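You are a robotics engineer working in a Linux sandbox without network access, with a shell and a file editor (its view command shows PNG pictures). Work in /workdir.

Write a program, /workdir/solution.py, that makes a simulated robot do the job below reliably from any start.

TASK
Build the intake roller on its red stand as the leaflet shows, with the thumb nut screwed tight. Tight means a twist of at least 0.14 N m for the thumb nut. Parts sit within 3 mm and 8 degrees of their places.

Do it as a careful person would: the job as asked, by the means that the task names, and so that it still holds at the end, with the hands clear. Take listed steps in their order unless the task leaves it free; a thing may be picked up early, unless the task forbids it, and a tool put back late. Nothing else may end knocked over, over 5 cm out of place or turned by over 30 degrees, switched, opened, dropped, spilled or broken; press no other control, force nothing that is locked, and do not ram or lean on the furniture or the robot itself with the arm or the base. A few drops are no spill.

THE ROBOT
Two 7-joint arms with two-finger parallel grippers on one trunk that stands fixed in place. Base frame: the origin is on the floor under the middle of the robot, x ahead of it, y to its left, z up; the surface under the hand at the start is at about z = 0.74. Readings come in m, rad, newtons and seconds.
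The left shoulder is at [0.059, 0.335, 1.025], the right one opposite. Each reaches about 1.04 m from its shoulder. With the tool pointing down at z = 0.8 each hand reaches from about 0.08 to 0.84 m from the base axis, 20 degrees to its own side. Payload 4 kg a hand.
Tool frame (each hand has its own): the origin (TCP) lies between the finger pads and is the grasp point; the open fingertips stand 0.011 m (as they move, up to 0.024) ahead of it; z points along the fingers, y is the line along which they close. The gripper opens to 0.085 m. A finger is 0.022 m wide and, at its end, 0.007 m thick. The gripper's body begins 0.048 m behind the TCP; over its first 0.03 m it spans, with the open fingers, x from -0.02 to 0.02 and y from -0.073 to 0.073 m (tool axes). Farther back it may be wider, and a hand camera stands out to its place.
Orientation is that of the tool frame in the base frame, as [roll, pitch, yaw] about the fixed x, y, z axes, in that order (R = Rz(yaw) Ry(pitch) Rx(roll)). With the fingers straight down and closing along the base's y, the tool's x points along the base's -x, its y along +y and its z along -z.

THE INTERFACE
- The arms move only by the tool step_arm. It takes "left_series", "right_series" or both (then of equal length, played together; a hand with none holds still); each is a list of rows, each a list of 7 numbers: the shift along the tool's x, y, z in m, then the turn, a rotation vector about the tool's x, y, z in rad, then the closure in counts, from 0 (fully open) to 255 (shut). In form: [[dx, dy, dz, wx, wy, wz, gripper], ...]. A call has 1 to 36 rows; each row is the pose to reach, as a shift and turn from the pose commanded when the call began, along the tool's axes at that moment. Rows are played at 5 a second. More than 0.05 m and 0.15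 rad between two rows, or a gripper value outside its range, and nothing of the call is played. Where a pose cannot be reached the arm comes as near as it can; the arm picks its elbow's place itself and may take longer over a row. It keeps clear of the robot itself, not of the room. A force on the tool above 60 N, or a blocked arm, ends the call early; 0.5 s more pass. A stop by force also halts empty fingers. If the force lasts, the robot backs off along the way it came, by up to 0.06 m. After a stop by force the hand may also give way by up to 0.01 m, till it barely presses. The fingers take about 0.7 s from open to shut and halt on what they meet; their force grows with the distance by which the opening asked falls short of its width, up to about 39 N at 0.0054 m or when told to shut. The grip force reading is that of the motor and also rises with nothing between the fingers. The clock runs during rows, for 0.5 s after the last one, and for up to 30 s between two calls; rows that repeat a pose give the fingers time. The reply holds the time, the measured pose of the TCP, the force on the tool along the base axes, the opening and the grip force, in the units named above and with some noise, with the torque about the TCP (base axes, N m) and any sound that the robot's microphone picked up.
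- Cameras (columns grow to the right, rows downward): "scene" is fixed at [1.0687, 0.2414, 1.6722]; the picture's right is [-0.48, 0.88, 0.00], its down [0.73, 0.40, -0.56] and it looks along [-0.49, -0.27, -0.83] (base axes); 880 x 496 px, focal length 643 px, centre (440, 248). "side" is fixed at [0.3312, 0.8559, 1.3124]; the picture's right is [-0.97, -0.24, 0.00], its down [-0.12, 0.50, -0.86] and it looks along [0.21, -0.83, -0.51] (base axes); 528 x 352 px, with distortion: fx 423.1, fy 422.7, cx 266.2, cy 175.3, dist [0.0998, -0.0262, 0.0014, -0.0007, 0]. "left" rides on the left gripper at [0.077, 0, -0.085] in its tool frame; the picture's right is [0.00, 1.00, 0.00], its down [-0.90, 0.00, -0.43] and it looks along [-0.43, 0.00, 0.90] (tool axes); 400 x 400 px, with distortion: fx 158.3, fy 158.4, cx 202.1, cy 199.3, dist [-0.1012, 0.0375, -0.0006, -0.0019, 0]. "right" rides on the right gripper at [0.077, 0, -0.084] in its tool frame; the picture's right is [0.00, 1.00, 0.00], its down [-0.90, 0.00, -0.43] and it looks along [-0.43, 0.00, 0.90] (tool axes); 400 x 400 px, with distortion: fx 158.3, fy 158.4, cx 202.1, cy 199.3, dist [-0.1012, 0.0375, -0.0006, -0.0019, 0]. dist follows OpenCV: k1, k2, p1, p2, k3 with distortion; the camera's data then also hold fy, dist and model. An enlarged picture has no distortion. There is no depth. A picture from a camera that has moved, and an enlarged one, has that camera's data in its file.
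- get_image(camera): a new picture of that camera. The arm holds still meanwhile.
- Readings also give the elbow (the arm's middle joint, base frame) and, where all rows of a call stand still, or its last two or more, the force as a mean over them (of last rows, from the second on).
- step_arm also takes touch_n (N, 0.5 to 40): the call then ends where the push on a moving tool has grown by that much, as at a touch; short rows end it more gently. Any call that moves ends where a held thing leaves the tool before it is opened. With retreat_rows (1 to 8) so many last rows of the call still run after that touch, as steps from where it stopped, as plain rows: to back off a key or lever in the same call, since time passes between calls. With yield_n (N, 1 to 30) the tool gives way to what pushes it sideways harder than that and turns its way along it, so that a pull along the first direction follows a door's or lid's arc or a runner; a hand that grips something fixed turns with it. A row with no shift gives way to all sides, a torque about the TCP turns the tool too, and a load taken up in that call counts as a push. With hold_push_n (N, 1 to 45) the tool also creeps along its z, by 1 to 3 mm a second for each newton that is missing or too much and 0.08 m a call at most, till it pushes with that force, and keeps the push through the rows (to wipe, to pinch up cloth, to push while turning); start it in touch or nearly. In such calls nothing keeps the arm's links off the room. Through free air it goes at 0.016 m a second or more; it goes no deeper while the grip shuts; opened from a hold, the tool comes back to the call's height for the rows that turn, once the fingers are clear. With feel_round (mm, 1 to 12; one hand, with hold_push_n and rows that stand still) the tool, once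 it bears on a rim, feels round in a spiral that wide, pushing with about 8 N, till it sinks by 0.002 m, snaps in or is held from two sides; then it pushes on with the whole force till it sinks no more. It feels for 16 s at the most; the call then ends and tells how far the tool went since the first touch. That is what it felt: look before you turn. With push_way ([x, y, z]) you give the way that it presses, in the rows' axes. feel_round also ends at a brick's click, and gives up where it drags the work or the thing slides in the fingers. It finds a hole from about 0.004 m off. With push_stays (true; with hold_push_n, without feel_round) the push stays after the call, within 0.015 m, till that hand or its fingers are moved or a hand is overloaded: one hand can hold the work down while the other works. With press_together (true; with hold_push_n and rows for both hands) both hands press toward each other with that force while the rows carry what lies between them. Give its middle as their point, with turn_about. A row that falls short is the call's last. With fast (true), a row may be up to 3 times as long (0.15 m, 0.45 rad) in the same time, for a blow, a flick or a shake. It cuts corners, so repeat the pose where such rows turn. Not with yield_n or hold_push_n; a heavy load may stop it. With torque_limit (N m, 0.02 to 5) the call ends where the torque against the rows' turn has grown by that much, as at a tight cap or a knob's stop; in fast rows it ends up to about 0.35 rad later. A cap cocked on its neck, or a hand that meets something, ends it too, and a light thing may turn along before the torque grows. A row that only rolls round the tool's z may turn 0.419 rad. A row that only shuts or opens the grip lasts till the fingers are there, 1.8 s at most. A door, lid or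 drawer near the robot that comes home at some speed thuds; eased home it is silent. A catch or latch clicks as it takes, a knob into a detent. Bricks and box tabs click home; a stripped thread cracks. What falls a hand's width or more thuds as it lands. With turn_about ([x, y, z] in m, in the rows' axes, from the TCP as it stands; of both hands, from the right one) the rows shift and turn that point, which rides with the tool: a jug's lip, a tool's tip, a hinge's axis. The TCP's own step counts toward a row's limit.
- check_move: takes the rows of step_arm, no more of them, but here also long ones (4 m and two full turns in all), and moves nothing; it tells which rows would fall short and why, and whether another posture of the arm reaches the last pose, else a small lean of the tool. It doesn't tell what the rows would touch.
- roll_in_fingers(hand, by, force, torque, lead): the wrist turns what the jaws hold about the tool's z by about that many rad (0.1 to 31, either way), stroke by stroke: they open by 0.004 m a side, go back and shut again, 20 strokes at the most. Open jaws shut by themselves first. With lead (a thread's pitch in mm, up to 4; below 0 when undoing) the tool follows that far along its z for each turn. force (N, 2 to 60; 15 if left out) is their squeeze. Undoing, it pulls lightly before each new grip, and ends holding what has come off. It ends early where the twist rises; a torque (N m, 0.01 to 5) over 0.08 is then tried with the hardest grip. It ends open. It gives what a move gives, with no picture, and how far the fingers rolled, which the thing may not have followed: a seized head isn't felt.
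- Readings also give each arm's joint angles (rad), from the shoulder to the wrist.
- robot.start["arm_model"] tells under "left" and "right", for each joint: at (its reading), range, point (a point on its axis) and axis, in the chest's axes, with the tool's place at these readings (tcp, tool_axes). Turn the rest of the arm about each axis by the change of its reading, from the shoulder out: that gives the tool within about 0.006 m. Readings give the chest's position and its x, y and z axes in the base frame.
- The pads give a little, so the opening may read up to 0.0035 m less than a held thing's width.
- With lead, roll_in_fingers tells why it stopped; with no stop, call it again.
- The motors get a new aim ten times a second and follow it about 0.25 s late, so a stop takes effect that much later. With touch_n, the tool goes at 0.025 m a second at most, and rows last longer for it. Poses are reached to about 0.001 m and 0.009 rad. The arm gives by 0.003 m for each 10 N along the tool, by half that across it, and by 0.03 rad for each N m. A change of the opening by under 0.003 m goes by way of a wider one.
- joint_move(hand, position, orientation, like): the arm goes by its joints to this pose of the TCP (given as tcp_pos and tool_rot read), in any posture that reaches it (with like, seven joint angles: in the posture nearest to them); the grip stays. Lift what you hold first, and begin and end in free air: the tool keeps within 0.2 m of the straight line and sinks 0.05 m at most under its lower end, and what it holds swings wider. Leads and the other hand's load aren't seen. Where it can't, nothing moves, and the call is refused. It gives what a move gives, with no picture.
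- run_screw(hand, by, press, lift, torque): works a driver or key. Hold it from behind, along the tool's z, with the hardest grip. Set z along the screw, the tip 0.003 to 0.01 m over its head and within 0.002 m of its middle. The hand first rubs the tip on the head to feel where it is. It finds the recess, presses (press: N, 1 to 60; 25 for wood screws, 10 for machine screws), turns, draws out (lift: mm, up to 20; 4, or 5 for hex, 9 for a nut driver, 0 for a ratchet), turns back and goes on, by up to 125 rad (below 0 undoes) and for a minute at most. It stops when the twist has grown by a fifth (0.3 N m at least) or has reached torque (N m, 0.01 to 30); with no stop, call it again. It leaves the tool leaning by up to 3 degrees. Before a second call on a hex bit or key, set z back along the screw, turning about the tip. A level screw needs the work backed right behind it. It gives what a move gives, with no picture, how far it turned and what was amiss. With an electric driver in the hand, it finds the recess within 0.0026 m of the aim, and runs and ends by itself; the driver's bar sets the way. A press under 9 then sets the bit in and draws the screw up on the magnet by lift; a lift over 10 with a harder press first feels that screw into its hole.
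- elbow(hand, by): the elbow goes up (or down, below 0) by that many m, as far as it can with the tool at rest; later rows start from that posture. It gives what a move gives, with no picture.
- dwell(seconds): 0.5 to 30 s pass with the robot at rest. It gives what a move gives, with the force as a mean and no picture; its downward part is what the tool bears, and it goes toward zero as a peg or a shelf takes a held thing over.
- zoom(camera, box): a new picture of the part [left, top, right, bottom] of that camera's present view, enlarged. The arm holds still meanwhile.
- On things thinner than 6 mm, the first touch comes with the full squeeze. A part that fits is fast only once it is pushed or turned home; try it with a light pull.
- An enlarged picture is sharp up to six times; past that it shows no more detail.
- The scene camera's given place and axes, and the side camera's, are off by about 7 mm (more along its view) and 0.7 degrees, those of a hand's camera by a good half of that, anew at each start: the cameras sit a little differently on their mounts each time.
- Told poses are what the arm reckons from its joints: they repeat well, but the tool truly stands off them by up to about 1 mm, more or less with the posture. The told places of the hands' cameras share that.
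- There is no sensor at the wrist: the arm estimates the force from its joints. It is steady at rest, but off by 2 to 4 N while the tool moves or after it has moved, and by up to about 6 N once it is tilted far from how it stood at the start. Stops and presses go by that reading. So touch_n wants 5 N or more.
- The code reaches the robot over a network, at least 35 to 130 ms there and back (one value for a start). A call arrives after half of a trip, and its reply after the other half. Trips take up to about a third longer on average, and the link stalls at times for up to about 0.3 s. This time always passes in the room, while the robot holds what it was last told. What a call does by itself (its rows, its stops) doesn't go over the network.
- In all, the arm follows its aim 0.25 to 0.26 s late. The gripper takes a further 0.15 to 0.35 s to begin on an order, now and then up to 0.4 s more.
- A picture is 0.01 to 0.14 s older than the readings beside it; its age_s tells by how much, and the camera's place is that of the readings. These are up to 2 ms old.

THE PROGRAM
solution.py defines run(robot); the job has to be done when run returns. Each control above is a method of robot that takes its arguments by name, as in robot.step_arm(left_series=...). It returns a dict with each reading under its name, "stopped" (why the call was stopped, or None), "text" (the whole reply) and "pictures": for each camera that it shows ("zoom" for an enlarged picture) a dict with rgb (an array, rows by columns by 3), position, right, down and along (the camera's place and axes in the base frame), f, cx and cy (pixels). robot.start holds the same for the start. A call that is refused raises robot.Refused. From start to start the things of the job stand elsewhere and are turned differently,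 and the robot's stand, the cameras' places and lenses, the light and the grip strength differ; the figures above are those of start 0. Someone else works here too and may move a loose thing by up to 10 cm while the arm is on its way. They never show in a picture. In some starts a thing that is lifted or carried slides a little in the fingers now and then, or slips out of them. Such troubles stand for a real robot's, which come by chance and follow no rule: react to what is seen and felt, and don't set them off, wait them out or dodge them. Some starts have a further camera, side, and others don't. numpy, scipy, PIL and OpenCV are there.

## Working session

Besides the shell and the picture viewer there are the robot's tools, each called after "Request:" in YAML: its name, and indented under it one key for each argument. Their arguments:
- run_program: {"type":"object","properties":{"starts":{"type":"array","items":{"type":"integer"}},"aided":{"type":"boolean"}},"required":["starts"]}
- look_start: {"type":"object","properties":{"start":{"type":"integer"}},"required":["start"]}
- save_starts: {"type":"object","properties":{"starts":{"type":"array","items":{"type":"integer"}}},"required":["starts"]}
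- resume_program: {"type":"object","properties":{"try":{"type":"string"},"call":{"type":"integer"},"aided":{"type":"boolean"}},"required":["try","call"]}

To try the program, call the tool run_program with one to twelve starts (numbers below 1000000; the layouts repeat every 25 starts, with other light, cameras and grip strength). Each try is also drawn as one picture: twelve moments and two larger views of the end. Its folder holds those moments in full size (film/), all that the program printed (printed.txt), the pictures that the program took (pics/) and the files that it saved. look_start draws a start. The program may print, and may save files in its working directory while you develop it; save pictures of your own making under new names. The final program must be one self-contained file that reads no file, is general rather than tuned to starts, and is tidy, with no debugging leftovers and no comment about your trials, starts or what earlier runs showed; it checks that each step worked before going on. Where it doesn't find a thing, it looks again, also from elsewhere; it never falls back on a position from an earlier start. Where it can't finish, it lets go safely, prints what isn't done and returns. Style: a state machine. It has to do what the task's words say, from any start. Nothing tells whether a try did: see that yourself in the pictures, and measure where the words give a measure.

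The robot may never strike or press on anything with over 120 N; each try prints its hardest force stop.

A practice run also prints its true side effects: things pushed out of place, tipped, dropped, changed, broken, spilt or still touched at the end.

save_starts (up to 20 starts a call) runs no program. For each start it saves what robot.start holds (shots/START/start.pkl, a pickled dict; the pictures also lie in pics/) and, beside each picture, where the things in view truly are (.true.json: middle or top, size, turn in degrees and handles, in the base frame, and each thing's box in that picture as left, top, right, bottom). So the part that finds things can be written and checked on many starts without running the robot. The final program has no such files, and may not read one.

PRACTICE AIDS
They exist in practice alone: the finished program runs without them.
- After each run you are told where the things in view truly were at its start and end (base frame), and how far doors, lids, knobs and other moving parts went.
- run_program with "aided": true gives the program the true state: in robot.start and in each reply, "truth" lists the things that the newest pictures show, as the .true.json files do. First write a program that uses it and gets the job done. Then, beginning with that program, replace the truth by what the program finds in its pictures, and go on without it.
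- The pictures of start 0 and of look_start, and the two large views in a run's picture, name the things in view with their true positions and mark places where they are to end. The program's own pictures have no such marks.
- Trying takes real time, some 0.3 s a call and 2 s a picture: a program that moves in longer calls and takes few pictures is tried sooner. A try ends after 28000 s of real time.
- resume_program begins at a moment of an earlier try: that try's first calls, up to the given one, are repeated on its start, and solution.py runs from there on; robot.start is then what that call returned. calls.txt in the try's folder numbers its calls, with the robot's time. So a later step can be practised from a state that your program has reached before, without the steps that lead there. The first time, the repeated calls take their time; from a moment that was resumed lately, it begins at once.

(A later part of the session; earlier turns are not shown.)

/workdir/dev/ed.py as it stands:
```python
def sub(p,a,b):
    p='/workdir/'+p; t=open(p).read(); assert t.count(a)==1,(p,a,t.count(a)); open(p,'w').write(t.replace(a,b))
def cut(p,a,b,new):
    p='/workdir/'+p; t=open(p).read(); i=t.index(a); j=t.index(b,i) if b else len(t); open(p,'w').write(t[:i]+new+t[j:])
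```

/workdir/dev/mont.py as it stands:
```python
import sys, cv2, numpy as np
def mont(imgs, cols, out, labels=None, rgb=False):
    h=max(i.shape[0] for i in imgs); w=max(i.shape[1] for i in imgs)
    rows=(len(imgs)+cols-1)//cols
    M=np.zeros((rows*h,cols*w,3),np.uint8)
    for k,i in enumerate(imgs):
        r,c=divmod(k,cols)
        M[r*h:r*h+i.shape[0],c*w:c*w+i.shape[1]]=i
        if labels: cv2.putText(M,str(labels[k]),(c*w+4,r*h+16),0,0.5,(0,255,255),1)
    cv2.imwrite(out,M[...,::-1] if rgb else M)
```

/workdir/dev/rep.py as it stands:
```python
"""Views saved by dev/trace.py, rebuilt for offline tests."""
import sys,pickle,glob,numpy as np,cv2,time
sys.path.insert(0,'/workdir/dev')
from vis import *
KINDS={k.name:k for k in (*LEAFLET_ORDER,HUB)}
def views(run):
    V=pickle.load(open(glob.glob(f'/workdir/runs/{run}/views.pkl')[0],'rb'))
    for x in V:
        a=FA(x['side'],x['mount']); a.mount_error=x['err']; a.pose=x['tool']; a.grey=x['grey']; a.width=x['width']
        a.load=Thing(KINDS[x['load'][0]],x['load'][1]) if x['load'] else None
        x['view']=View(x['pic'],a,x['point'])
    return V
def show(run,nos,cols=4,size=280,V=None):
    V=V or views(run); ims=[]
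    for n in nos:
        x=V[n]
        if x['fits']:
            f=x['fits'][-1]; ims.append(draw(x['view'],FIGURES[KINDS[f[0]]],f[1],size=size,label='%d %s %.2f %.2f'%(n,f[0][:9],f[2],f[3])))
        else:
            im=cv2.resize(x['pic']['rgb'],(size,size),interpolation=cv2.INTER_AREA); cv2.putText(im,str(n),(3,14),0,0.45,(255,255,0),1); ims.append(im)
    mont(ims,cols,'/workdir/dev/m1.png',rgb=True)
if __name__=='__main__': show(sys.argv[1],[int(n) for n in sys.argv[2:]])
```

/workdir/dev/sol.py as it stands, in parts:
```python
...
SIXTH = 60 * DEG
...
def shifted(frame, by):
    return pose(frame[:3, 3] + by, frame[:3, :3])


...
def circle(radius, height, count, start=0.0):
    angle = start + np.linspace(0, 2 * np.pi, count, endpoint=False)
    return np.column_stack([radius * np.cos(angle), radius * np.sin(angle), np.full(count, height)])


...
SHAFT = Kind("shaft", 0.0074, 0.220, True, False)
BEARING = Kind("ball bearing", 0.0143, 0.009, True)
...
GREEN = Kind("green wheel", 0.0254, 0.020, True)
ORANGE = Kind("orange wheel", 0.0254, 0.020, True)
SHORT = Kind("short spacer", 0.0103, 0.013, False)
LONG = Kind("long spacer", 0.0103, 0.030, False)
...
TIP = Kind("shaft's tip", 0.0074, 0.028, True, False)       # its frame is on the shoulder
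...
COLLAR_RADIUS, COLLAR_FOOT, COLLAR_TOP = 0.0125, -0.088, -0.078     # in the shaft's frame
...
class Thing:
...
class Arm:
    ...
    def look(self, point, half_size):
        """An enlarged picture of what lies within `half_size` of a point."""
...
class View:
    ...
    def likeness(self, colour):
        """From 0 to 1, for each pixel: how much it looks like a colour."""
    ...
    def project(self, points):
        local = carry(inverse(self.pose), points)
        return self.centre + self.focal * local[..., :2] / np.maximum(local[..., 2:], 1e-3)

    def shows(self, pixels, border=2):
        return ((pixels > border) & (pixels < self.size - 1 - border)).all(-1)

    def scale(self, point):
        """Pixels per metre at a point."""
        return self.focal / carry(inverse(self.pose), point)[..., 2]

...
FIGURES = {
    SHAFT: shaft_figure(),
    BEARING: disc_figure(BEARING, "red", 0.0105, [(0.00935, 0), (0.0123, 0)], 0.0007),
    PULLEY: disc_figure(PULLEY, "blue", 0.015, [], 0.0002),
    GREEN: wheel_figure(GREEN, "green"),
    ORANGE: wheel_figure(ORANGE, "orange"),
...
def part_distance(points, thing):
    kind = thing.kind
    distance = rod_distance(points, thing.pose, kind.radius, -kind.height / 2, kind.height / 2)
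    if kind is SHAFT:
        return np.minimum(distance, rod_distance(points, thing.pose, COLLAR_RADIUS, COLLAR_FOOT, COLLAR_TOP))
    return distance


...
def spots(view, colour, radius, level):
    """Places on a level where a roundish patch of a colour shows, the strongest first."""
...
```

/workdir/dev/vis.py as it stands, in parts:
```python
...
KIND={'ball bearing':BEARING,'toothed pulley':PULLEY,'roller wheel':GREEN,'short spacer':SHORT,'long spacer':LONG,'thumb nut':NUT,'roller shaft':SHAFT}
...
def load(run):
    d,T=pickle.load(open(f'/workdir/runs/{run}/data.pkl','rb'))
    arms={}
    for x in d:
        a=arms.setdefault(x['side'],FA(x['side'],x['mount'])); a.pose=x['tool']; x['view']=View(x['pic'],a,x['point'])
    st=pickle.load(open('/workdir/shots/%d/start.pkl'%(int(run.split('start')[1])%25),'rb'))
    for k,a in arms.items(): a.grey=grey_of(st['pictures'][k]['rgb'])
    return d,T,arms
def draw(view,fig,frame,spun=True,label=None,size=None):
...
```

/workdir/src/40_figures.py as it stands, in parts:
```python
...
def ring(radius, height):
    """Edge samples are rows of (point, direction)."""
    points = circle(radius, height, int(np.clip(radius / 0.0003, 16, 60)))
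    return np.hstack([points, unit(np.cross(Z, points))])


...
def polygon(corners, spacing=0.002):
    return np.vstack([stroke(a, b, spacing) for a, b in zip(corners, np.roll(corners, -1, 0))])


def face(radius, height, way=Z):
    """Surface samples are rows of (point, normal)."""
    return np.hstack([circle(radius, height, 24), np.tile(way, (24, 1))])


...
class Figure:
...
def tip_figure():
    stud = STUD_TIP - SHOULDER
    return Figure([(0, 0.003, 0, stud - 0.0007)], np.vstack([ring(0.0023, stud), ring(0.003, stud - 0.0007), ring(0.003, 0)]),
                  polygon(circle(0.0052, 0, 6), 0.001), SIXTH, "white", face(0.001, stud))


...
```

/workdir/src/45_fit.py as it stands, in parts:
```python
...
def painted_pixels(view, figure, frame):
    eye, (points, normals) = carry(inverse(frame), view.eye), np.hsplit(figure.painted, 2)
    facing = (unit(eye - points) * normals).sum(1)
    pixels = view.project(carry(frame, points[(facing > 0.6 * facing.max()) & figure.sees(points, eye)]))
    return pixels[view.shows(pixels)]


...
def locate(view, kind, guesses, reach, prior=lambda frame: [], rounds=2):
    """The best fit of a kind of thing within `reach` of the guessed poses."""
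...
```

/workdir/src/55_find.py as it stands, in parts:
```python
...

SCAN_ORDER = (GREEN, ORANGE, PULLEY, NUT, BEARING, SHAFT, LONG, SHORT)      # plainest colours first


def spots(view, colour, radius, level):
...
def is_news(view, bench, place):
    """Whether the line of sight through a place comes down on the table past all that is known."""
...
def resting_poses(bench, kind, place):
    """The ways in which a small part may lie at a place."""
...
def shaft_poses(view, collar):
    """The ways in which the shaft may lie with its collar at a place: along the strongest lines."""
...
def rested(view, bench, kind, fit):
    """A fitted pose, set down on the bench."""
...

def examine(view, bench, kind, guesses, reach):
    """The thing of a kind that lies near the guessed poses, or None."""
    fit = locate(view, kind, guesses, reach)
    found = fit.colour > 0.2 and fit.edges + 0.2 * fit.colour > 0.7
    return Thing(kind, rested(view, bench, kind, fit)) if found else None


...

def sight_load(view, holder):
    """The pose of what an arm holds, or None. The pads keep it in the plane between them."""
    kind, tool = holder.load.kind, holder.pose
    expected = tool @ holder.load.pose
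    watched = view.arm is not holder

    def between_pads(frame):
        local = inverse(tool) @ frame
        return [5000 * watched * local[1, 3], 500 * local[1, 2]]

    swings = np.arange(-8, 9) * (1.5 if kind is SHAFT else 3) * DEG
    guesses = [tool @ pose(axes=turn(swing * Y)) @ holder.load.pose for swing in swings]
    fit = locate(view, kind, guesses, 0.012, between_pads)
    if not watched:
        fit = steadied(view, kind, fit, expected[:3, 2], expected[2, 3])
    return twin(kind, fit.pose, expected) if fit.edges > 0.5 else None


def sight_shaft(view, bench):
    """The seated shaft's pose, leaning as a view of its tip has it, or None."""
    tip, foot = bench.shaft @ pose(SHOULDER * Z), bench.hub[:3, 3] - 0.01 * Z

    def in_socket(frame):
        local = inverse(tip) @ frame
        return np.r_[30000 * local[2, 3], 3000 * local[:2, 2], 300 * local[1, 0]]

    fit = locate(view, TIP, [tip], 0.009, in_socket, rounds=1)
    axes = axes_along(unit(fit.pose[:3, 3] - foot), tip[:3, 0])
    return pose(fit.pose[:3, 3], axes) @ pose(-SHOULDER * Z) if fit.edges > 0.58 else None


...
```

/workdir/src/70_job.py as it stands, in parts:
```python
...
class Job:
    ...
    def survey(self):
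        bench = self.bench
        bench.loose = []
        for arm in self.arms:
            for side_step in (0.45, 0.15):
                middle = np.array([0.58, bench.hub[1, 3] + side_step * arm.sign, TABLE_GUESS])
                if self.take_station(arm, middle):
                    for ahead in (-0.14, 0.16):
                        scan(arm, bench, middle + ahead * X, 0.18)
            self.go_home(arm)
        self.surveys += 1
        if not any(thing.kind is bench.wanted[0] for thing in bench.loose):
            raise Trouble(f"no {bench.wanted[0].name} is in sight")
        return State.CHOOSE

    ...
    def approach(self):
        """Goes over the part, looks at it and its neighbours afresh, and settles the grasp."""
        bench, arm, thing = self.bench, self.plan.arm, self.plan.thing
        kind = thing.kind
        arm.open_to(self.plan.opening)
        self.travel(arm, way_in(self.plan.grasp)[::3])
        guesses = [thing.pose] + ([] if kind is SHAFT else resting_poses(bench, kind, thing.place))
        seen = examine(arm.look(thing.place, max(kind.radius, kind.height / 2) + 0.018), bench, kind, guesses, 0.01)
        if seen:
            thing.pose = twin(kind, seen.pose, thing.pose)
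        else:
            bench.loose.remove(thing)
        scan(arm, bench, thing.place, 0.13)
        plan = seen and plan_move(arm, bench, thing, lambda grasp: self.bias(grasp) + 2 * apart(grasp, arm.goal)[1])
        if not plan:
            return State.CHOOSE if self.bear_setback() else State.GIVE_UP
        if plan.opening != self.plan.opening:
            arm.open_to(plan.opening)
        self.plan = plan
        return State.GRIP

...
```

```bash
cd /workdir; sed -n 368,480p runs/019_start0/log.txt | cut -c1-190
```

```text
  #288 step_ r 1 t 479.0 [604.3,13.2,924.8] F [-2.,-0.,-1.] w 50.4 q [-0.36,1.01,-1.03,1.66,-0.08,0.29,1.23]  
  #289 step_ r 1 t 480.2 [604.1,13.,926.] F [-3.,-1.,-2.] w 62.8 q [-0.36,1.,-1.03,1.66,-0.08,0.29,1.23]  
  #290 step_ r 3 t 481.4 [590.9,-34.,960.6] F [-2.,-0.,-2.] w 62.8 q [-0.5,0.94,-1.1,1.72,-0.09,0.38,1.24]  
  fit v96 orange wheel e 0.66 c 0.88 s 87 [605.8,20.4,908.5] lean 0.1
  sight_on_shaft [0.9,0.6,-0.6] [0.1,0.,-0.1] touch 0.1
CHOOSE short spacer real 607 call 292 
  #293 step_ r 10 t 486.3 [498.9,-420.4,1000.] F [-0.,1.,0.] w 62.8 q [-1.16,0.54,-1.,1.66,0.02,1.04,1.29]  
APPROACH short spacer real 619 call 293 left cost 0.4 tilt 54 head -65>-90 open 37
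  #294 step_ l 1 t 497.1 [499.5,420.4,998.5] F [1.,1.,0.] w 36.0 q [-1.14,0.53,-0.97,1.66,0.01,1.04,1.31]  
  #295 step_ l 9 t 500.3 [619.5,135.8,824.] F [-1.,1.,0.] w 36.0 q [-0.44,0.98,-0.8,1.68,0.05,0.38,1.08]  
  fit v97 short spacer e 0.67 c 0.58 s 30 [618.3,128.2,761.3] lean 20.3
  fit v97 short spacer e 0.54 c 0.50 s 16 [620.3,125.9,755.6] lean 0.0
  fit v99 ball bearing e 0.33 c 0.00 s 1 [564.2,-8.4,784.] lean 95.2
  fit v100 ball bearing e 0.32 c 0.94 s 2 [661.2,29.8,782.6] lean 90.1
  fit v101 ball bearing e 0.26 c 0.63 s -4 [642.1,70.1,783.8] lean 42.7
  fit v102 ball bearing e 0.27 c 0.61 s -4 [579.4,69.4,757.6] lean 40.8
GRIP short spacer real 639 call 302 left cost 0.6 tilt 54 head -64>-90 open 37
  #303 step_ l 1 t 508.1 [623.9,134.8,824.4] F [-0.,1.,-1.] w 36.0 q [-0.39,0.98,-0.76,1.58,0.03,0.52,1.02]  
  #304 step_ l 10 t 510.7 [619.5,132.3,779.6] F [0.,1.,-0.] w 36.0 q [-0.37,1.05,-0.73,1.61,0.06,0.42,1.04]  
  #305 step_ l 1 t 511.9 [619.3,132.3,779.5] F [0.,1.,0.] w 28.4 q [-0.37,1.05,-0.73,1.61,0.06,0.42,1.04]  
  #306 step_ l 1 t 513.1 [619.3,132.3,779.5] F [1.,1.,-1.] w 36.0 q [-0.37,1.05,-0.73,1.61,0.06,0.42,1.04]  
  #307 step_ l 4 t 514.5 [624.4,135.5,824.2] F [1.,2.,-3.] w 36.0 q [-0.39,0.98,-0.76,1.58,0.04,0.52,1.01]  
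TROUBLE the short spacer was not gripped
RECOVER short spacer real 647 call 307 
  #309 step_ l 9 t 518.9 [501.,419.6,998.4] F [1.,0.,-0.] w 36.0 q [-1.12,0.52,-0.94,1.66,-0.01,1.04,1.33]  
SURVEY short spacer real 650 call 309 
  #310 step_ l 5 t 520.5 [511.9,591.5,1021.4] F [1.,0.,-0.] w 36.0 q [-1.19,0.73,-0.85,1.2,0.08,1.39,1.52]  
  #314 step_ l 8 t 525.0 [511.7,291.5,1021.6] F [1.,0.,-2.] w 36.0 q [-0.88,0.41,-0.95,1.72,-0.07,0.95,1.09]  
  fit v106 thumb nut e 0.82 c 1.00 s 40 [457.,21.6,753.] lean 0.9
  fit v106 thumb nut e 0.81 c 1.00 s 40 [456.6,19.8,750.1] lean 0.0
  fit v107 ball bearing e 0.82 c 1.00 s 110 [619.2,125.7,750.] lean 1.0
  fit v107 ball bearing e 0.80 c 1.00 s 106 [618.3,127.,753.6] lean 0.0
  fit v109 ball bearing e 0.29 c 0.80 s -1 [637.2,9.,780.] lean 87.1
  fit v110 ball bearing e 0.36 c 0.25 s 3 [635.7,67.6,765.3] lean 92.7
  fit v111 short spacer e 0.82 c 0.70 s 51 [699.,-26.,758.3] lean 0.9
  fit v111 short spacer e 0.81 c 0.67 s 50 [700.2,-28.,755.6] lean 0.0
  #323 step_ l 4 t 534.1 [499.7,419.7,999.6] F [2.,2.,-2.] w 36.0 q [-1.13,0.52,-0.94,1.66,-0.02,1.04,1.33]  
  #324 step_ r 4 t 535.6 [509.8,-552.9,1022.5] F [-2.,1.,0.] w 62.8 q [-1.21,0.69,-0.93,1.31,0.1,1.32,1.44]  
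  fit v113 green wheel e 0.81 c 1.00 s 129 [487.7,-347.1,752.8] lean 12.6
  fit v113 green wheel e 0.61 c 1.00 s 80 [487.4,-349.,750.1] lean 0.0
  #329 step_ r 8 t 540.4 [510.9,-251.9,1023.9] F [-0.,-2.,-1.] w 62.8 q [-0.81,0.4,-0.99,1.73,-0.02,0.92,0.96]  
  fit v117 ball bearing e 0.37 c 0.17 s 3 [662.,-10.6,760.5] lean 88.4
  #334 step_ r 5 t 544.7 [499.9,-420.1,999.1] F [-2.,1.,0.] w 62.8 q [-1.15,0.54,-0.99,1.66,0.02,1.04,1.29]  
  loose [('thumb', '[457.,20.,750.]', 0), ('ball ', '[618.,127.,754.]', 0), ('short', '[700.,-28.,756.]', 0), ('green', '[488.,-348.,755.]', 13)]
CHOOSE short spacer real 690 call 334 
APPROACH short spacer real 696 call 334 right cost 4.5 tilt 0 head -15>45 open 37
  #335 step_ r 1 t 551.3 [499.4,-420.3,999.4] F [-2.,-2.,-1.] w 36.0 q [-1.15,0.54,-0.99,1.66,0.02,1.04,1.29]  
  #336 step_ r 12 t 555.4 [702.2,-28.3,823.5] F [-2.,-0.,0.] w 36.0 q [0.41,1.23,-0.16,0.45,0.15,1.46,-0.73]  
  fit v118 short spacer e 0.82 c 1.00 s 49 [701.2,-27.4,756.8] lean 0.1
  fit v118 short spacer e 0.81 c 1.00 s 48 [700.6,-27.3,755.6] lean 0.0
GRIP short spacer real 712 call 339 right cost 4.4 tilt 0 head -15>45 open 37
  #340 step_ r 1 t 560.7 [702.,-28.2,823.2] F [-2.,-0.,0.] w 36.0 q [0.41,1.23,-0.16,0.45,0.15,1.46,-0.73]  
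  #341 step_ r 10 t 563.3 [702.,-27.5,778.] F [-1.,-1.,1.] w 36.0 q [0.4,1.27,-0.15,0.51,0.15,1.36,-0.74]  
  #342 step_ r 1 t 565.5 [702.,-27.5,778.3] F [-1.,-0.,1.] w 20.8 q [0.4,1.27,-0.15,0.51,0.15,1.36,-0.74]  
  #343 step_ r 4 t 567.1 [701.7,-27.,822.5] F [-1.,-2.,-1.] w 20.8 q [0.41,1.23,-0.15,0.45,0.14,1.46,-0.73]  
CARRY short spacer real 721 call 343 
  #345 step_ r 15 t 572.0 [577.2,-8.6,1011.8] F [1.,-0.,1.] w 20.8 q [0.42,0.8,-0.38,0.8,0.27,1.57,0.1]  
ALIGN short spacer real 725 call 345 
  fit v120 short spacer e 0.69 c 0.36 s 33 [576.5,-8.8,989.] lean 0.6
  fit v120 short spacer e 0.63 c 0.41 s 29 [577.2,-8.,990.4] lean 0.0
  sight_load [-0.1,0.6,-0.] [-0.,0.,0.]
  fit v121 shaft's tip e 0.31 c 0.65 s 0 [609.6,20.7,963.1] lean 0.0
  sight_shaft None
TROUBLE the shaft's tip is not in its place
RECOVER short spacer real 729 call 348 
  #349 step_ r 15 t 578.0 [701.4,-27.5,823.1] F [0.,-1.,-0.] w 20.8 q [0.41,1.23,-0.15,0.45,0.14,1.46,-0.73]  
  #350 step_ r 10 t 580.6 [702.,-27.,778.2] F [-2.,-1.,4.] w 20.8 q [0.41,1.27,-0.14,0.51,0.14,1.36,-0.73]  
  #351 step_ r 1 t 582.0 [702.2,-27.3,776.8] F [-2.,-2.,1.] w 36.8 q [0.41,1.27,-0.14,0.51,0.14,1.36,-0.73]  
  #352 step_ r 4 t 583.4 [701.6,-27.6,822.8] F [-1.,-0.,-1.] w 36.8 q [0.41,1.23,-0.14,0.46,0.13,1.46,-0.73]  
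  #353 step_ r 12 t 587.0 [499.3,-420.,999.6] F [-0.,-0.,-1.] w 36.8 q [-1.16,0.54,-1.,1.66,0.03,1.04,1.29]  
SURVEY short spacer real 743 call 353 
  #354 step_ l 5 t 588.8 [422.,562.5,1014.3] F [0.,1.,-1.] w 36.0 q [-1.42,0.36,-0.82,1.71,-0.07,1.04,1.21]  
  #358 step_ l 8 t 593.3 [422.7,264.1,1014.3] F [1.,1.,-2.] w 36.0 q [-1.04,0.,-1.07,2.03,-0.23,0.81,0.64]  
  fit v125 thumb nut e 0.82 c 1.00 s 39 [456.9,22.8,755.] lean 0.3
  fit v125 thumb nut e 0.81 c 1.00 s 38 [456.9,20.,750.1] lean 0.0
  fit v127 ball bearing e 0.36 c 0.23 s 3 [623.1,73.3,762.8] lean 92.7
  fit v128 ball bearing e 0.78 c 1.00 s 104 [619.7,126.5,751.] lean 0.5
  fit v128 ball bearing e 0.75 c 1.00 s 98 [618.6,127.2,753.6] lean 0.0
  #365 step_ l 5 t 600.5 [499.9,418.9,999.9] F [0.,2.,0.] w 36.0 q [-1.17,0.56,-1.04,1.66,0.07,1.04,1.25]  
  #366 step_ r 5 t 602.1 [420.,-522.7,1016.] F [-1.,0.,-1.] w 36.8 q [-1.46,0.3,-0.91,1.8,-0.1,1.,1.16]  
  fit v130 green wheel e 0.80 c 1.00 s 121 [487.9,-347.9,753.2] lean 12.7
  fit v130 green wheel e 0.61 c 1.00 s 80 [487.8,-349.7,750.1] lean 0.0
  fit v132 short spacer e 0.37 c 0.00 s 3 [516.3,-353.8,751.8] lean 76.8
  #372 step_ r 8 t 607.7 [420.9,-222.,1017.1] F [-1.,-0.,-1.] w 36.8 q [-1.03,0.02,-1.22,2.02,-0.14,0.79,0.42]  
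  fit v135 ball bearing e 0.37 c 0.18 s 3 [630.7,-30.1,762.9] lean 90.2
  fit v136 short spacer e 0.81 c 0.69 s 51 [697.,-29.9,760.] lean 0.4
  fit v136 short spacer e 0.80 c 0.71 s 50 [700.,-27.7,755.6] lean 0.0
  #378 step_ r 6 t 613.9 [499.7,-419.,1001.] F [-1.,-2.,-1.] w 36.8 q [-1.22,0.61,-1.16,1.66,0.17,1.05,1.15]  
  #379 joint r 0 t 616.1 [500.1,-419.6,999.7] F [-2.,-0.,-0.] w 36.8 q [-1.11,0.51,-0.92,1.66,-0.03,1.04,1.34]  
  loose [('thumb', '[457.,20.,750.]', 0), ('ball ', '[619.,127.,754.]', 0), ('green', '[488.,-349.,755.]', 13), ('short', '[700.,-28.,756.]', 0)]
CHOOSE short spacer real 786 call 379 
APPROACH short spacer real 792 call 379 right cost 4.5 tilt 0 head -15>45 open 37
  #380 step_ r 1 t 622.2 [500.1,-419.6,999.7] F [-2.,-0.,-1.] w 36.8 q [-1.11,0.51,-0.92,1.66,-0.03,1.04,1.34]  
  #381 step_ r 12 t 625.6 [700.1,-26.7,821.9] F [-1.,-0.,-0.] w 36.8 q [0.42,1.23,-0.12,0.45,0.12,1.46,-0.73]  
  fit v137 short spacer e 0.81 c 1.00 s 48 [701.5,-26.6,756.8] lean 0.1
  fit v137 short spacer e 0.81 c 1.00 s 48 [700.9,-26.4,755.6] lean 0.0
GRIP short spacer real 806 call 384 right cost 4.4 tilt 0 head -15>45 open 37
  #385 step_ r 1 t 631.0 [700.7,-26.,821.5] F [-1.,-1.,-0.] w 36.8 q [0.42,1.24,-0.12,0.44,0.12,1.47,-0.73]  
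  #386 step_ r 10 t 633.6 [700.5,-26.5,775.5] F [-1.,-0.,2.] w 36.8 q [0.42,1.27,-0.12,0.5,0.12,1.37,-0.74]  
  #387 step_ r 1 t 635.0 [700.5,-26.5,775.7] F [-2.,-1.,2.] w 20.8 q [0.42,1.27,-0.12,0.51,0.12,1.37,-0.74]  
  #388 step_ r 4 t 636.4 [701.1,-26.8,821.6] F [-1.,0.,-1.] w 20.8 q [0.42,1.24,-0.12,0.44,0.11,1.47,-0.73]  
CARRY short spacer real 816 call 388 
  #390 step_ r 16 t 641.4 [576.9,-8.2,1009.7] F [0.,-1.,-1.] w 20.8 q [0.43,0.8,-0.34,0.8,0.24,1.57,0.11]  
ALIGN short spacer real 822 call 390 
  fit v139 short spacer e 0.68 c 0.30 s 31 [577.4,-6.3,990.7] lean 1.7
  fit v139 short spacer e 0.73 c 0.37 s 36 [576.5,-7.2,989.1] lean 0.3
  sight_load [-0.2,0.5,0.] [-0.,0.,0.]
  fit v140 shaft's tip e 0.35 c 0.67 s 1 [609.6,20.9,963.1] lean 0.0
  sight_shaft None
TROUBLE the shaft's tip is not in its place
RECOVER short spacer real 827 call 393 
  #394 step_ r 16 t 647.4 [701.2,-26.4,822.4] F [-2.,1.,-0.] w 20.8 q [0.42,1.23,-0.11,0.46,0.11,1.45,-0.73]  
  #395 step_ r 10 t 650.0 [701.1,-26.5,775.7] F [-1.,-0.,1.] w 20.8 q [0.42,1.27,-0.11,0.51,0.11,1.36,-0.73]  
```

```bash
cd /workdir; grep -n -B12 -A3 "TROUBLE the shaft" runs/019_start17/log.txt | cut -c1-190; echo; grep -n -B14 -A3 "TROUBLE" runs/019_start20/log.txt | cut -c1-190
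```

```text
479-  #363 step_ r 1 t 571.0 [696.4,-67.5,819.8] F [-1.,-0.,-1.] w 44.3 q [0.44,1.13,0.16,0.68,-0.15,1.33,-0.67]  
480-  #364 step_ r 9 t 573.4 [696.7,-68.2,774.3] F [-1.,-1.,0.] w 44.0 q [0.44,1.18,0.16,0.72,-0.15,1.24,-0.67]  
481-  #365 step_ r 1 t 575.1 [696.7,-68.2,774.6] F [-2.,-1.,0.] w 28.4 q [0.44,1.18,0.16,0.72,-0.15,1.24,-0.67]  
482-  #366 step_ r 4 t 576.5 [696.6,-67.8,820.2] F [-1.,-0.,-2.] w 28.4 q [0.44,1.13,0.16,0.68,-0.14,1.33,-0.67]  
483-CARRY ball bearing real 773 call 366 
484-  #368 step_ r 15 t 581.5 [576.1,-58.,1009.1] F [-1.,-1.,0.] w 28.4 q [0.47,0.7,-0.04,0.97,0.03,1.47,0.28]  
485-ALIGN ball bearing real 780 call 368 
486-  fit v110 ball bearing e 0.78 c 1.00 s 94 [575.7,-58.9,986.2] lean 0.9
487-  fit v110 ball bearing e 0.77 c 1.00 s 91 [576.1,-58.5,987.1] lean 0.3
488-  sight_load [-0.1,-0.1,-0.] [0.,-0.,-0.7]
489-  fit v111 shaft's tip e 0.38 c 0.84 s 2 [610.2,-27.7,962.7] lean 0.0
490-  sight_shaft None
491:TROUBLE the shaft's tip is not in its place
492-RECOVER ball bearing real 785 call 371 
493-  #372 step_ r 15 t 587.5 [696.8,-67.2,821.9] F [-1.,-1.,1.] w 28.4 q [0.43,1.13,0.14,0.67,-0.13,1.34,-0.67]  
494-  #373 step_ r 10 t 590.1 [697.1,-67.9,774.6] F [-1.,-1.,1.] w 28.4 q [0.43,1.18,0.14,0.71,-0.13,1.25,-0.67]  

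370-CHOOSE short spacer real 583 call 289 
371-  #290 step_ r 12 t 475.1 [498.7,-420.,998.8] F [-1.,0.,-1.] w 63.1 q [-1.19,0.58,-1.08,1.66,0.1,1.04,1.23]  
372-APPROACH short spacer real 589 call 290 left cost 0.3 tilt 54 head -88>-75 open 37
373-  #291 step_ l 1 t 479.8 [498.1,419.8,999.5] F [-2.,1.,-0.] w 36.5 q [-1.14,0.52,-0.97,1.67,0.,1.03,1.32]  
374-  #292 step_ l 10 t 483.2 [558.3,76.7,819.7] F [-1.,3.,1.] w 36.5 q [-0.56,1.26,-1.04,1.69,0.06,0.49,1.55]  
375-  fit v95 short spacer e 0.67 c 0.57 s 31 [554.6,67.4,761.3] lean 13.4
376-  fit v95 short spacer e 0.61 c 0.51 s 24 [557.7,64.5,755.5] lean 0.0
377-  fit v97 ball bearing e 0.39 c 0.00 s 4 [672.3,26.8,786.9] lean 82.3
378-GRIP short spacer real 601 call 296 left cost 0.9 tilt 54 head -87>-75 open 37
379-  #297 step_ l 2 t 489.1 [562.1,74.,823.] F [0.,2.,1.] w 36.5 q [-0.39,1.1,-0.89,1.57,0.03,0.66,1.34]  
380-  #298 step_ l 10 t 491.8 [557.1,73.4,778.1] F [-1.,3.,2.] w 36.5 q [-0.39,1.18,-0.87,1.59,0.06,0.58,1.38]  
381-  #299 step_ l 1 t 493.2 [557.1,73.4,778.] F [-1.,3.,2.] w 28.3 q [-0.39,1.18,-0.87,1.58,0.06,0.58,1.38]  
382-  #300 step_ l 1 t 494.7 [557.2,73.4,778.1] F [-1.,2.,2.] w 36.0 q [-0.39,1.18,-0.87,1.58,0.06,0.58,1.38]  
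383-  #301 step_ l 4 t 496.1 [562.,73.6,822.8] F [-1.,3.,0.] w 36.0 q [-0.39,1.1,-0.9,1.57,0.04,0.66,1.34]  
384:TROUBLE the short spacer was not gripped
385-RECOVER short spacer real 610 call 301 
386-  #303 step_ l 10 t 500.6 [498.6,419.5,998.6] F [-0.,2.,-0.] w 36.0 q [-1.12,0.51,-0.93,1.67,-0.03,1.03,1.35]  
387-SURVEY short spacer real 615 call 303 
--
479-SURVEY ball bearing real 783 call 380 
480-  #381 step_ l 6 t 610.0 [418.1,608.3,1020.5] F [-1.,2.,2.] w 36.0 q [-1.41,0.41,-0.74,1.61,-0.07,1.11,1.29]  
481-  #385 step_ l 8 t 614.4 [419.5,309.4,1019.3] F [-0.,2.,1.] w 36.0 q [-1.12,-0.03,-0.96,2.03,-0.32,0.87,0.86]  
482-  fit v129 ball bearing e 0.41 c 0.16 s 6 [689.3,62.7,781.] lean 90.2
483-  fit v130 ball bearing e 0.38 c 0.27 s 8 [615.5,120.1,756.1] lean 28.6
484-  fit v131 ball bearing e 0.37 c 0.96 s 4 [668.8,126.7,779.9] lean 97.9
485-  #392 step_ l 5 t 621.4 [499.,419.8,999.9] F [-1.,2.,1.] w 36.0 q [-1.14,0.53,-0.98,1.66,0.01,1.04,1.31]  
486-  #393 step_ r 5 t 623.0 [421.4,-470.5,1021.6] F [-1.,-0.,-2.] w 62.9 q [-1.4,0.2,-0.9,1.87,-0.18,0.97,1.12]  
487-  #397 step_ r 8 t 626.8 [422.,-170.1,1021.4] F [-0.,-0.,-1.] w 62.9 q [-0.7,0.09,-1.13,1.97,0.07,0.79,0.06]  
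488-  fit v136 ball bearing e 0.39 c 0.92 s 7 [637.4,14.6,760.4] lean 48.8
489-  fit v137 ball bearing e 0.38 c 0.08 s 4 [689.7,76.8,781.6] lean 89.2
490-  fit v138 ball bearing e 0.33 c 0.17 s 2 [669.7,15.9,763.2] lean 88.6
491-  #404 step_ r 7 t 634.7 [500.5,-418.9,1000.2] F [-2.,-1.,-1.] w 62.9 q [-1.24,0.66,-1.25,1.66,0.26,1.06,1.07]  
492-  #405 joint r 0 t 637.0 [499.8,-420.6,999.7] F [-1.,-0.,-1.] w 62.9 q [-1.11,0.52,-0.92,1.65,-0.02,1.05,1.33]  
493:TROUBLE no ball bearing is in sight
494-RECOVER ball bearing real 828 call 405 
495-SURVEY ball bearing real 829 call 406 
496-  #407 step_ l 5 t 640.0 [559.7,576.4,1054.] F [-1.,-0.,1.] w 36.0 q [-0.87,0.76,-0.81,0.9,0.34,1.64,1.56]  
```

```bash
cd /workdir; cat dev/vis.py | head -40; python - <<'E'
import sys; sys.path.insert(0,'dev')
import rep
from rep import *
rep.KINDS[TIP.name]=TIP
V0=views('019_start0'); V17=views('019_start17'); V20=views('019_start20')
ims=[]
for V,nos in((V0,[120,121,97,107]),(V17,[110,111]),(V20,[95,129])):
  for n in nos:
    x=V[n]; f=x['fits'][0]
    ims.append(draw(x['view'],FIGURES[rep.KINDS[f[0]]],f[1],size=300,label='%d %s %.2f %.2f'%(n,f[0][:9],f[2],f[3])))
mont(ims,4,'/workdir/dev/m1.png',rgb=True)
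E
sed -i 's/(\*LEAFLET_ORDER,HUB)/(*LEAFLET_ORDER,HUB,TIP)/' dev/rep.py
```

```text
import sys,pickle,glob,numpy as np,cv2,time
sys.path.insert(0,'/workdir/dev')
import sol as M
from sol import *
from mont import mont
np.set_printoptions(precision=4,suppress=True,linewidth=200)
KIND={'ball bearing':BEARING,'toothed pulley':PULLEY,'roller wheel':GREEN,'short spacer':SHORT,'long spacer':LONG,'thumb nut':NUT,'roller shaft':SHAFT}
class FA:
    def __init__(s,side,mount): s.side=side; s.mount=mount; s.mount_error=np.eye(4)
    @property
    def camera(s): return s.mount@s.mount_error
def load(run):
    d,T=pickle.load(open(f'/workdir/runs/{run}/data.pkl','rb'))
    arms={}
    for x in d:
        a=arms.setdefault(x['side'],FA(x['side'],x['mount'])); a.pose=x['tool']; x['view']=View(x['pic'],a,x['point'])
    st=pickle.load(open('/workdir/shots/%d/start.pkl'%(int(run.split('start')[1])%25),'rb'))
    for k,a in arms.items(): a.grey=grey_of(st['pictures'][k]['rgb'])
    return d,T,arms
def draw(view,fig,frame,spun=True,label=None,size=None):
    im=np.clip(view.rgb,0,255).astype(np.uint8).copy()
    m=Match(view,fig,frame,0.0004,spun)
    px=view.project(carry(frame,m.points))
    for p,q in zip(px,m.quality):
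        cv2.circle(im,tuple(np.round(p*16).astype(int)),20,(0,255,255) if q>0.3 else (255,0,255),-1,cv2.LINE_AA,4)
    if size: im=cv2.resize(im,(size,size),interpolation=cv2.INTER_AREA)
    if label: cv2.putText(im,label,(3,14),0,0.45,(255,255,0),1)
    return im
def rectify(view,frame,z,half,n=400):
    g=(np.arange(n)+0.5-n/2)/n*2*half
    P=np.stack([*np.meshgrid(g,-g),np.full((n,n),z)],-1)
    return cv2.remap(view.rgb,view.project(carry(frame,P)).astype(np.float32),None,cv2.INTER_LINEAR)
RUNS=sorted(r.split('/')[-1] for r in glob.glob('/workdir/runs/013_*'))
def loadcal(run,verbose=False):
    d,T,arms=load(run)
    st=[t for t in T if t['name']=='roller stand'][0]['centre']
    H=pose((st[0],st[1],0.779))
    S=[(x['view'],sight_hub(x['view'],H)) for x in d if x['tag']=='hub']
    n=len(S); S=[s for s in S if s[1] is not None]
    hub=calibrate(S,H)
```

View /workdir/dev/m1.png

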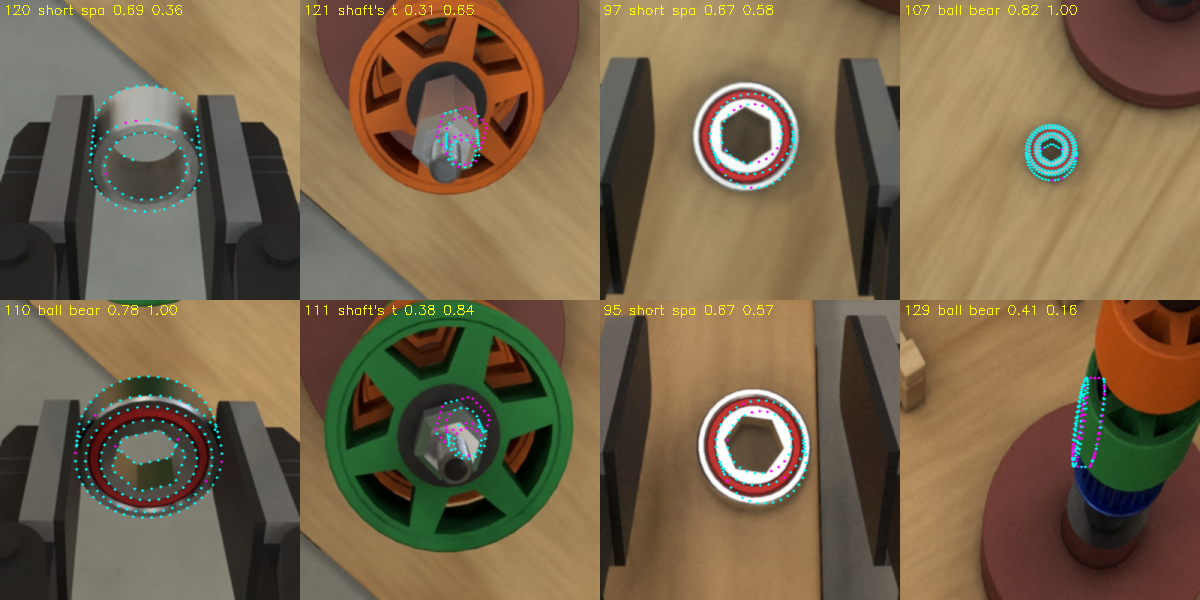

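```bash
cd /workdir; cat > /tmp/w/s1.py <<'E'
import sys; sys.path.insert(0,'/workdir/dev')
from rep import *
ims=[]
for run,P in (('019_start0',(0.62,0.128,0.757)),('019_start20',(0.557,0.065,0.757))):
    V=views(run)
    for n,x in enumerate(V):
        v=x['view']
        if x['state']=='survey' and x['half']==0.18 and v.shows(v.project(np.array(P)),5):
            px=v.project(np.array(P)); s=v.scale(np.array(P))
            size=0.85*BEARING.radius*v.scale(v.subject)
            like=v.likeness('red')
            patches=cv2.GaussianBlur(like,(0,0),size)
            xx,xy,yy=(cv2.Sobel(patches,-1,*o)/4 for o in((2,0),(1,1),(0,2)))
            bulge=size**2*(-(xx+yy)/2-np.hypot((xx-yy)/2,xy))
            c,r=px.astype(int)
            sp=spots(v,'red',BEARING.radius,0.759)
            print(run,n,x['side'],v.size,'px/mm %.2f'%(s/1000),'bulge %.3f'%bulge[r-4:r+5,c-4:c+5].max(),'n',len(sp),'near',np.linalg.norm((sp-P)[:,:2],axis=1).min().round(4) if len(sp) else None)
            h=int(0.045*s); 
            a=cv2.getRectSubPix(np.clip(v.rgb,0,255).astype(np.uint8),(2*h,2*h),tuple(px)); b=cv2.getRectSubPix((like*255).astype(np.uint8),(2*h,2*h),tuple(px))
            a=cv2.resize(a,(150,150)); cv2.putText(a,str(n),(3,14),0,0.45,(255,255,0),1)
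            ims+= [a,cv2.cvtColor(cv2.resize(b,(150,150)),cv2.COLOR_GRAY2RGB)]
mont(ims[:48],8,'/workdir/dev/m1.png',rgb=True)
E
python /tmp/w/s1.py
```

```text
019_start0 22 left [400 400] px/mm 1.17 bulge 0.014 n 2 near 0.0536
019_start0 105 left [400 400] px/mm 1.12 bulge 0.047 n 1 near 0.0018
019_start0 108 left [400 400] px/mm 1.15 bulge 0.049 n 3 near 0.0032
019_start0 126 left [400 400] px/mm 1.14 bulge 0.077 n 2 near 0.0038
019_start0 146 left [400 400] px/mm 1.17 bulge 0.013 n 1 near 0.0554
019_start0 164 left [400 400] px/mm 1.12 bulge 0.046 n 1 near 0.0031
019_start0 167 left [400 400] px/mm 1.15 bulge 0.054 n 3 near 0.0015
019_start0 185 left [400 400] px/mm 1.14 bulge 0.075 n 1 near 0.0042
019_start0 205 left [400 400] px/mm 1.17 bulge 0.016 n 1 near 0.0585
019_start20 38 right [400 400] px/mm 1.27 bulge 0.036 n 1 near 0.0081
019_start20 150 right [400 400] px/mm 1.27 bulge 0.027 n 1 near 0.009
```

View /workdir/dev/m1.png

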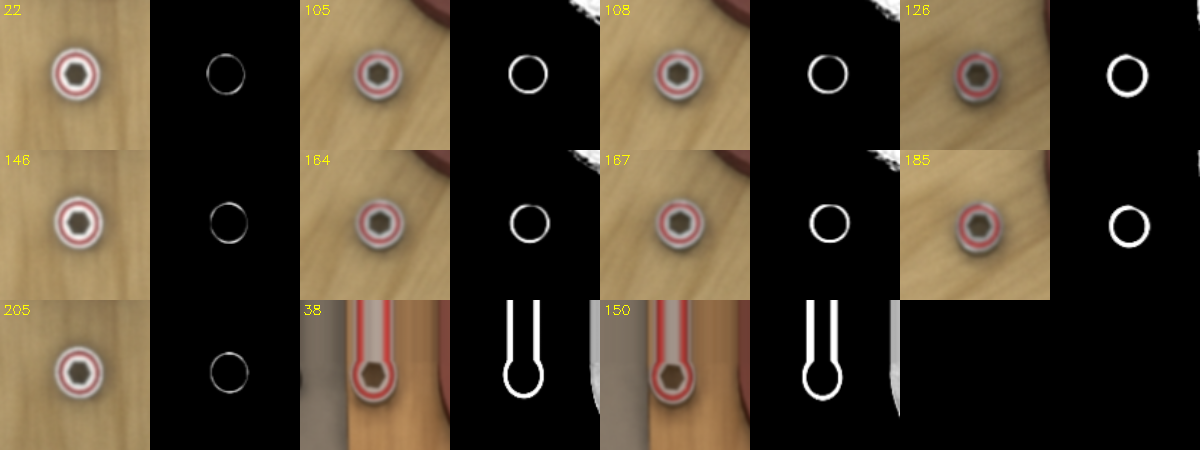

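```bash
cd /workdir; cat > /tmp/w/s2.py <<'E'
import sys,json; sys.path.insert(0,'/workdir/dev')
from rep import *
V=views('019_start0'); hub=V[-1]['hub']
W=[x for x in V if x['state']=='survey' and x['half']==0.18]
print(len(W))
pts=[]
for s in range(25):
    T=json.load(open(glob.glob(f'/workdir/shots/{s}/**/*scene*.true.json',recursive=True)[0]))
    T=T if isinstance(T,list) else T.get('things',T)
    st=[t for t in T if t['name']=='roller stand'][0]['centre']
    pts+=[(t['centre'][0],t['centre'][1]-st[1]) for t in T if t['name'] in KIND]
pts=np.array(pts); print(pts.min(0),pts.max(0))
ims=[]
xs,ys=np.meshgrid(np.linspace(1.0,0.2,240),np.linspace(0.65,-0.65,390),indexing='ij')
P=np.stack([xs,ys+hub[1,3],np.full_like(xs,0.755)],-1)
for k in range(3):
    cnt=np.zeros(xs.shape)
    for x in W[8*k:8*k+8]:
        v=x['view']; px=v.project(P); cnt+=v.shows(px,22)
    im=np.dstack([np.where(cnt==0,120,cnt*50),cnt*50,cnt*50]).clip(0,255).astype(np.uint8)
    for a,b in pts: cv2.circle(im,(int((0.65-b)/1.3*390),int((1-a)/0.8*240)),1,(255,255,0),-1)
    ims.append(im)
mont(ims,3,'/workdir/dev/m1.png',rgb=True)
E
python /tmp/w/s2.py
```

```text
56
[ 0.406 -0.434] [0.838 0.422]
```

View /workdir/dev/m1.png

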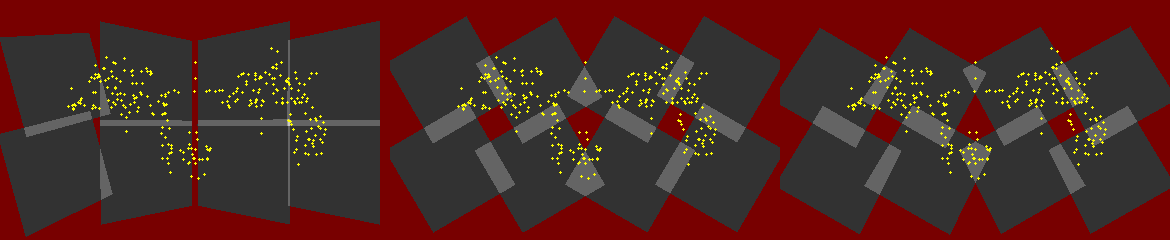

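```bash
cd /workdir; python - <<'E'
import sys; sys.path.insert(0,'dev')
from ed import *
sub('src/40_figures.py','''    return Figure([(0, 0.003, 0, stud - 0.0007)], np.vstack([ring(0.0023, stud), ring(0.003, stud - 0.0007), ring(0.003, 0)]),
                  polygon(circle(0.0052, 0, 6), 0.001), SIXTH, "white", face(0.001, stud))''',
'''    rings = np.vstack([ring(0.0023, stud), ring(0.003, stud - 0.0007), ring(0.003, 0)])
    return Figure([(0, 0.003, 0, stud - 0.0007)], rings, polygon(circle(0.0052, 0, 6), 0.001), SIXTH,
                  "white", np.zeros((0, 6)))''')
sub('src/45_fit.py','facing > 0.6 * facing.max()','facing > 0.6 * facing.max(initial=0)')
sub('src/55_find.py','''    fit = locate(view, TIP, [tip], 0.009, in_socket, rounds=1)
''','''    guesses = [tip, *(shifted(tip, step) for step in circle(0.005, 0, 6))]
    fit = locate(view, TIP, guesses, 0.003, in_socket, rounds=1)
''')
sub('src/55_find.py','''# plainest colours first
''','''# plainest colours first
LOOKALIKES = {SHORT: (BEARING,), LONG: (GREEN, ORANGE)}     # parts whose middle looks like a spacer
''')
cut('src/55_find.py','def examine(','def sight_load(','''def examine(view, bench, kind, place, reach, guesses):
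    """The thing at a place: one of the kind supposed, a lookalike of it, or None."""
    for other in (*LOOKALIKES.get(kind, ()), kind):
        if view.likeness(FIGURES[other].colour).max() < 0.5:
            continue
        poses = (guesses if other is kind else []) + ([] if other is SHAFT else resting_poses(bench, other, place))
        fit = locate(view, other, poses, reach)
        if fit.colour > 0.2 and fit.edges + 0.2 * fit.colour > 0.7:
            thing = Thing(other, rested(view, bench, other, fit))
            if other is kind or part_distance(place, thing) < 0.005:
                return thing
    return None


def scan(arm, bench, point, half_size):
    """Adds the parts round a point that the bench does not have yet."""
    wide, level = arm.look(point, half_size), bench.hub[2, 3] - 0.02
    for kind in SCAN_ORDER:
        if not {kind, *LOOKALIKES.get(kind, ())} & set(bench.wanted):
            continue
        for place in spots(wide, FIGURES[kind].colour, COLLAR_RADIUS if kind is SHAFT else kind.radius, level):
            if is_news(wide, bench, place):
                view = arm.look(place, 0.2 if kind is SHAFT else 0.05)
                thing = examine(view, bench, kind, place, 0.014, shaft_poses(view, place) if kind is SHAFT else [])
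                bench.loose += [thing] if thing else []


''')
sub('src/70_job.py','''        guesses = [thing.pose] + ([] if kind is SHAFT else resting_poses(bench, kind, thing.place))
        seen = examine(arm.look(thing.place, max(kind.radius, kind.height / 2) + 0.018), bench, kind, guesses, 0.01)
        if seen:
''','''        view = arm.look(thing.place, max(kind.radius, kind.height / 2) + 0.018)
        seen = examine(view, bench, kind, thing.place, 0.01, [thing.pose])
        seen = seen if seen and seen.kind is kind else None
        if seen:
''')
sub('src/70_job.py','for side_step in (0.45, 0.15):','for side_step in (0.40, 0.13):')
sub('src/70_job.py','''                    for ahead in (-0.14, 0.16):
                        scan(arm, bench, middle + ahead * X, 0.18)''','''                    for ahead in (0.02, -0.17, 0.21):
                        scan(arm, bench, middle + ahead * X, 0.19)''')
E
python dev/build.py; cat /tmp/w/h4.py; cat /tmp/w/h2.py
```

```text
1666 lines
import sys; sys.path.insert(0,'/workdir/dev')
from rep import *
import sol
_l=sol.locate; last=[]
def L(*a,**k): f=_l(*a,**k); last.append(f); return f
sol.locate=L
ims=[]; mode=sys.argv[1]
for r in sys.argv[2:]:
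    V=views(r); o=[]
    for i,x in enumerate(V):
        b=Bench(x['hub'],[]); b.built=[Thing(k,None) for k in LEAFLET_ORDER[:x['built']]]
        if mode=='tip' and x['state']=='align' and x['fits'] and x['fits'][0][0] in('shaft',TIP.name) and x['built'] and (x['load'][0] not in('green wheel','orange wheel') or r>'018'):
            s=sol.sight_shaft(x['view'],b); f=last[-1]
            o.append('%d%s %.2f%s%s'%(i,x['side'][0],f.edges,np.round((f.pose[:3,3]-carry(b.shaft,SHOULDER*Z))[:2]*1000,1),'' if s is not None else 'X'))
            v=x['view']; im=draw(v,FIGURES[TIP],f.pose); c=np.clip(v.project(carry(b.shaft,0.102*Z)).astype(int),70,329)
            im=cv2.resize(im[c[1]-70:c[1]+70,c[0]-70:c[0]+70],(200,200),interpolation=cv2.INTER_CUBIC); cv2.putText(im,'%s %d %.2f'%(r[9:],i,f.edges),(3,14),0,0.45,(255,255,0),1); ims.append(im)
        if mode=='seat' and x['state'] in('release','screw') and x['fits']:
            k=KINDS[x['fits'][0][0]]; seat=b.seat(k) if x['state']=='release' else shifted(Bench.seat(b,NUT),-NUT_TRAVEL*Z)
            s=sol.sight_on_shaft(x['view'],k,seat,0.004); f=last[-1]
            o.append('%s %.2f/%.2f %.1f%s'%(k.name[:3],f.edges,f.colour,(f.pose-seat)[2,3]*1000,'' if s is not None else 'X'))
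            ims.append(draw(x['view'],FIGURES[k],f.pose,size=200,label='%s %d'%(r[9:],i)))
    print(r[4:],' | '.join(o))
mont(ims[:32],8,'/workdir/dev/m1.png',rgb=True)
# bench fits against the truth
import sys; sys.path.insert(0,'/workdir/dev')
from rep import *
import sol,json
from truth import true_things
from multiprocessing import Pool
def truth(run):
    s=int(run.split('start')[1])%25; T={}
    for f in glob.glob(f'/workdir/shots/{s}/pics/*.true.json'):
        for t in json.load(open(f))['things']: T[(t['name'],tuple(t['centre']))]=t
    return true_things(sol,list(T.values()))[1]
want=sys.argv[1].split(',')
_l=sol.locate; last=[]
def L(*a,**k): f=_l(*a,**k); last.append(f); return f
sol.locate=L
def one(r):
    V=views(r); T=truth(r); out=[]; n=0
    for i,x in enumerate(V):
        if x['state'] not in('survey','approach') or not x['fits'] or x['fits'][0][0]=='stand': continue
        if r=='017_start1' and i>75 or r=='017_start4' and i>125: break
        k=KINDS[x['fits'][0][0]]
        if not any(w in k.name for w in want): continue
        b=Bench(x['hub'],[]); del last[:]
        g=resting_poses(b,k,x['point']) if k is not SHAFT else (shaft_poses(x['view'],x['point']) if x['half']==0.2 else [x['fits'][0][4]])
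        th=sol.examine(x['view'],b,k,g,0.014); f=last[0]
        p=th.pose if th else f.pose
        c=[t for t in T if t.kind is (GREEN if k is ORANGE else k)]; t=min(c,key=lambda t:np.linalg.norm(t.place-p[:3,3]))
        d=(p[:3,3]-t.place)*1000; ang=np.degrees(np.arccos(min(1,abs(p[:3,2]@t.pose[:3,2]))))
        out.append((k.name,np.linalg.norm(d)<25,r[4:],i,x['state'][0],bool(th),f.edges,f.colour,f.score,d,ang,lean_of(t.pose)/DEG,min(lean_of(f.pose)/DEG,180-lean_of(f.pose)/DEG),[round(q.score/f.score,2) for q in last[1:]]))
    return out
R=sum(Pool(2).map(one,sys.argv[2:],1),[])
pickle.dump(R,open('/tmp/w/h2.pkl','wb'))
for k in sorted({r[0] for r in R}):
    tr=[r for r in R if r[0]==k and r[1]]; fa=[r for r in R if r[0]==k and not r[1]]
    print('==',k,len(tr),'min e %.2f c %.2f s %.1f'%tuple(min(r[j] for r in tr) for j in(6,7,8)),'err approach',np.round(np.percentile([np.linalg.norm(r[9]) for r in tr if r[4]=='a'] or [0],[50,100]),1),'false',len(fa),' '.join('%s%.2f/%.2f/%.1f'%('*'*r[5],*r[6:9]) for r in sorted(fa,key=lambda r:-r[8])[:5]))
    for r in tr:
        if not r[5] or np.linalg.norm(r[9])>(1.6 if r[4]=='a' else 3) or r[10]>5: print('  ',*r[2:6],'e %.2f c %.2f s %.1f'%r[6:9],r[9].round(1),'ang %.0f true %.0f free %.0f'%r[10:13],r[13])
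```

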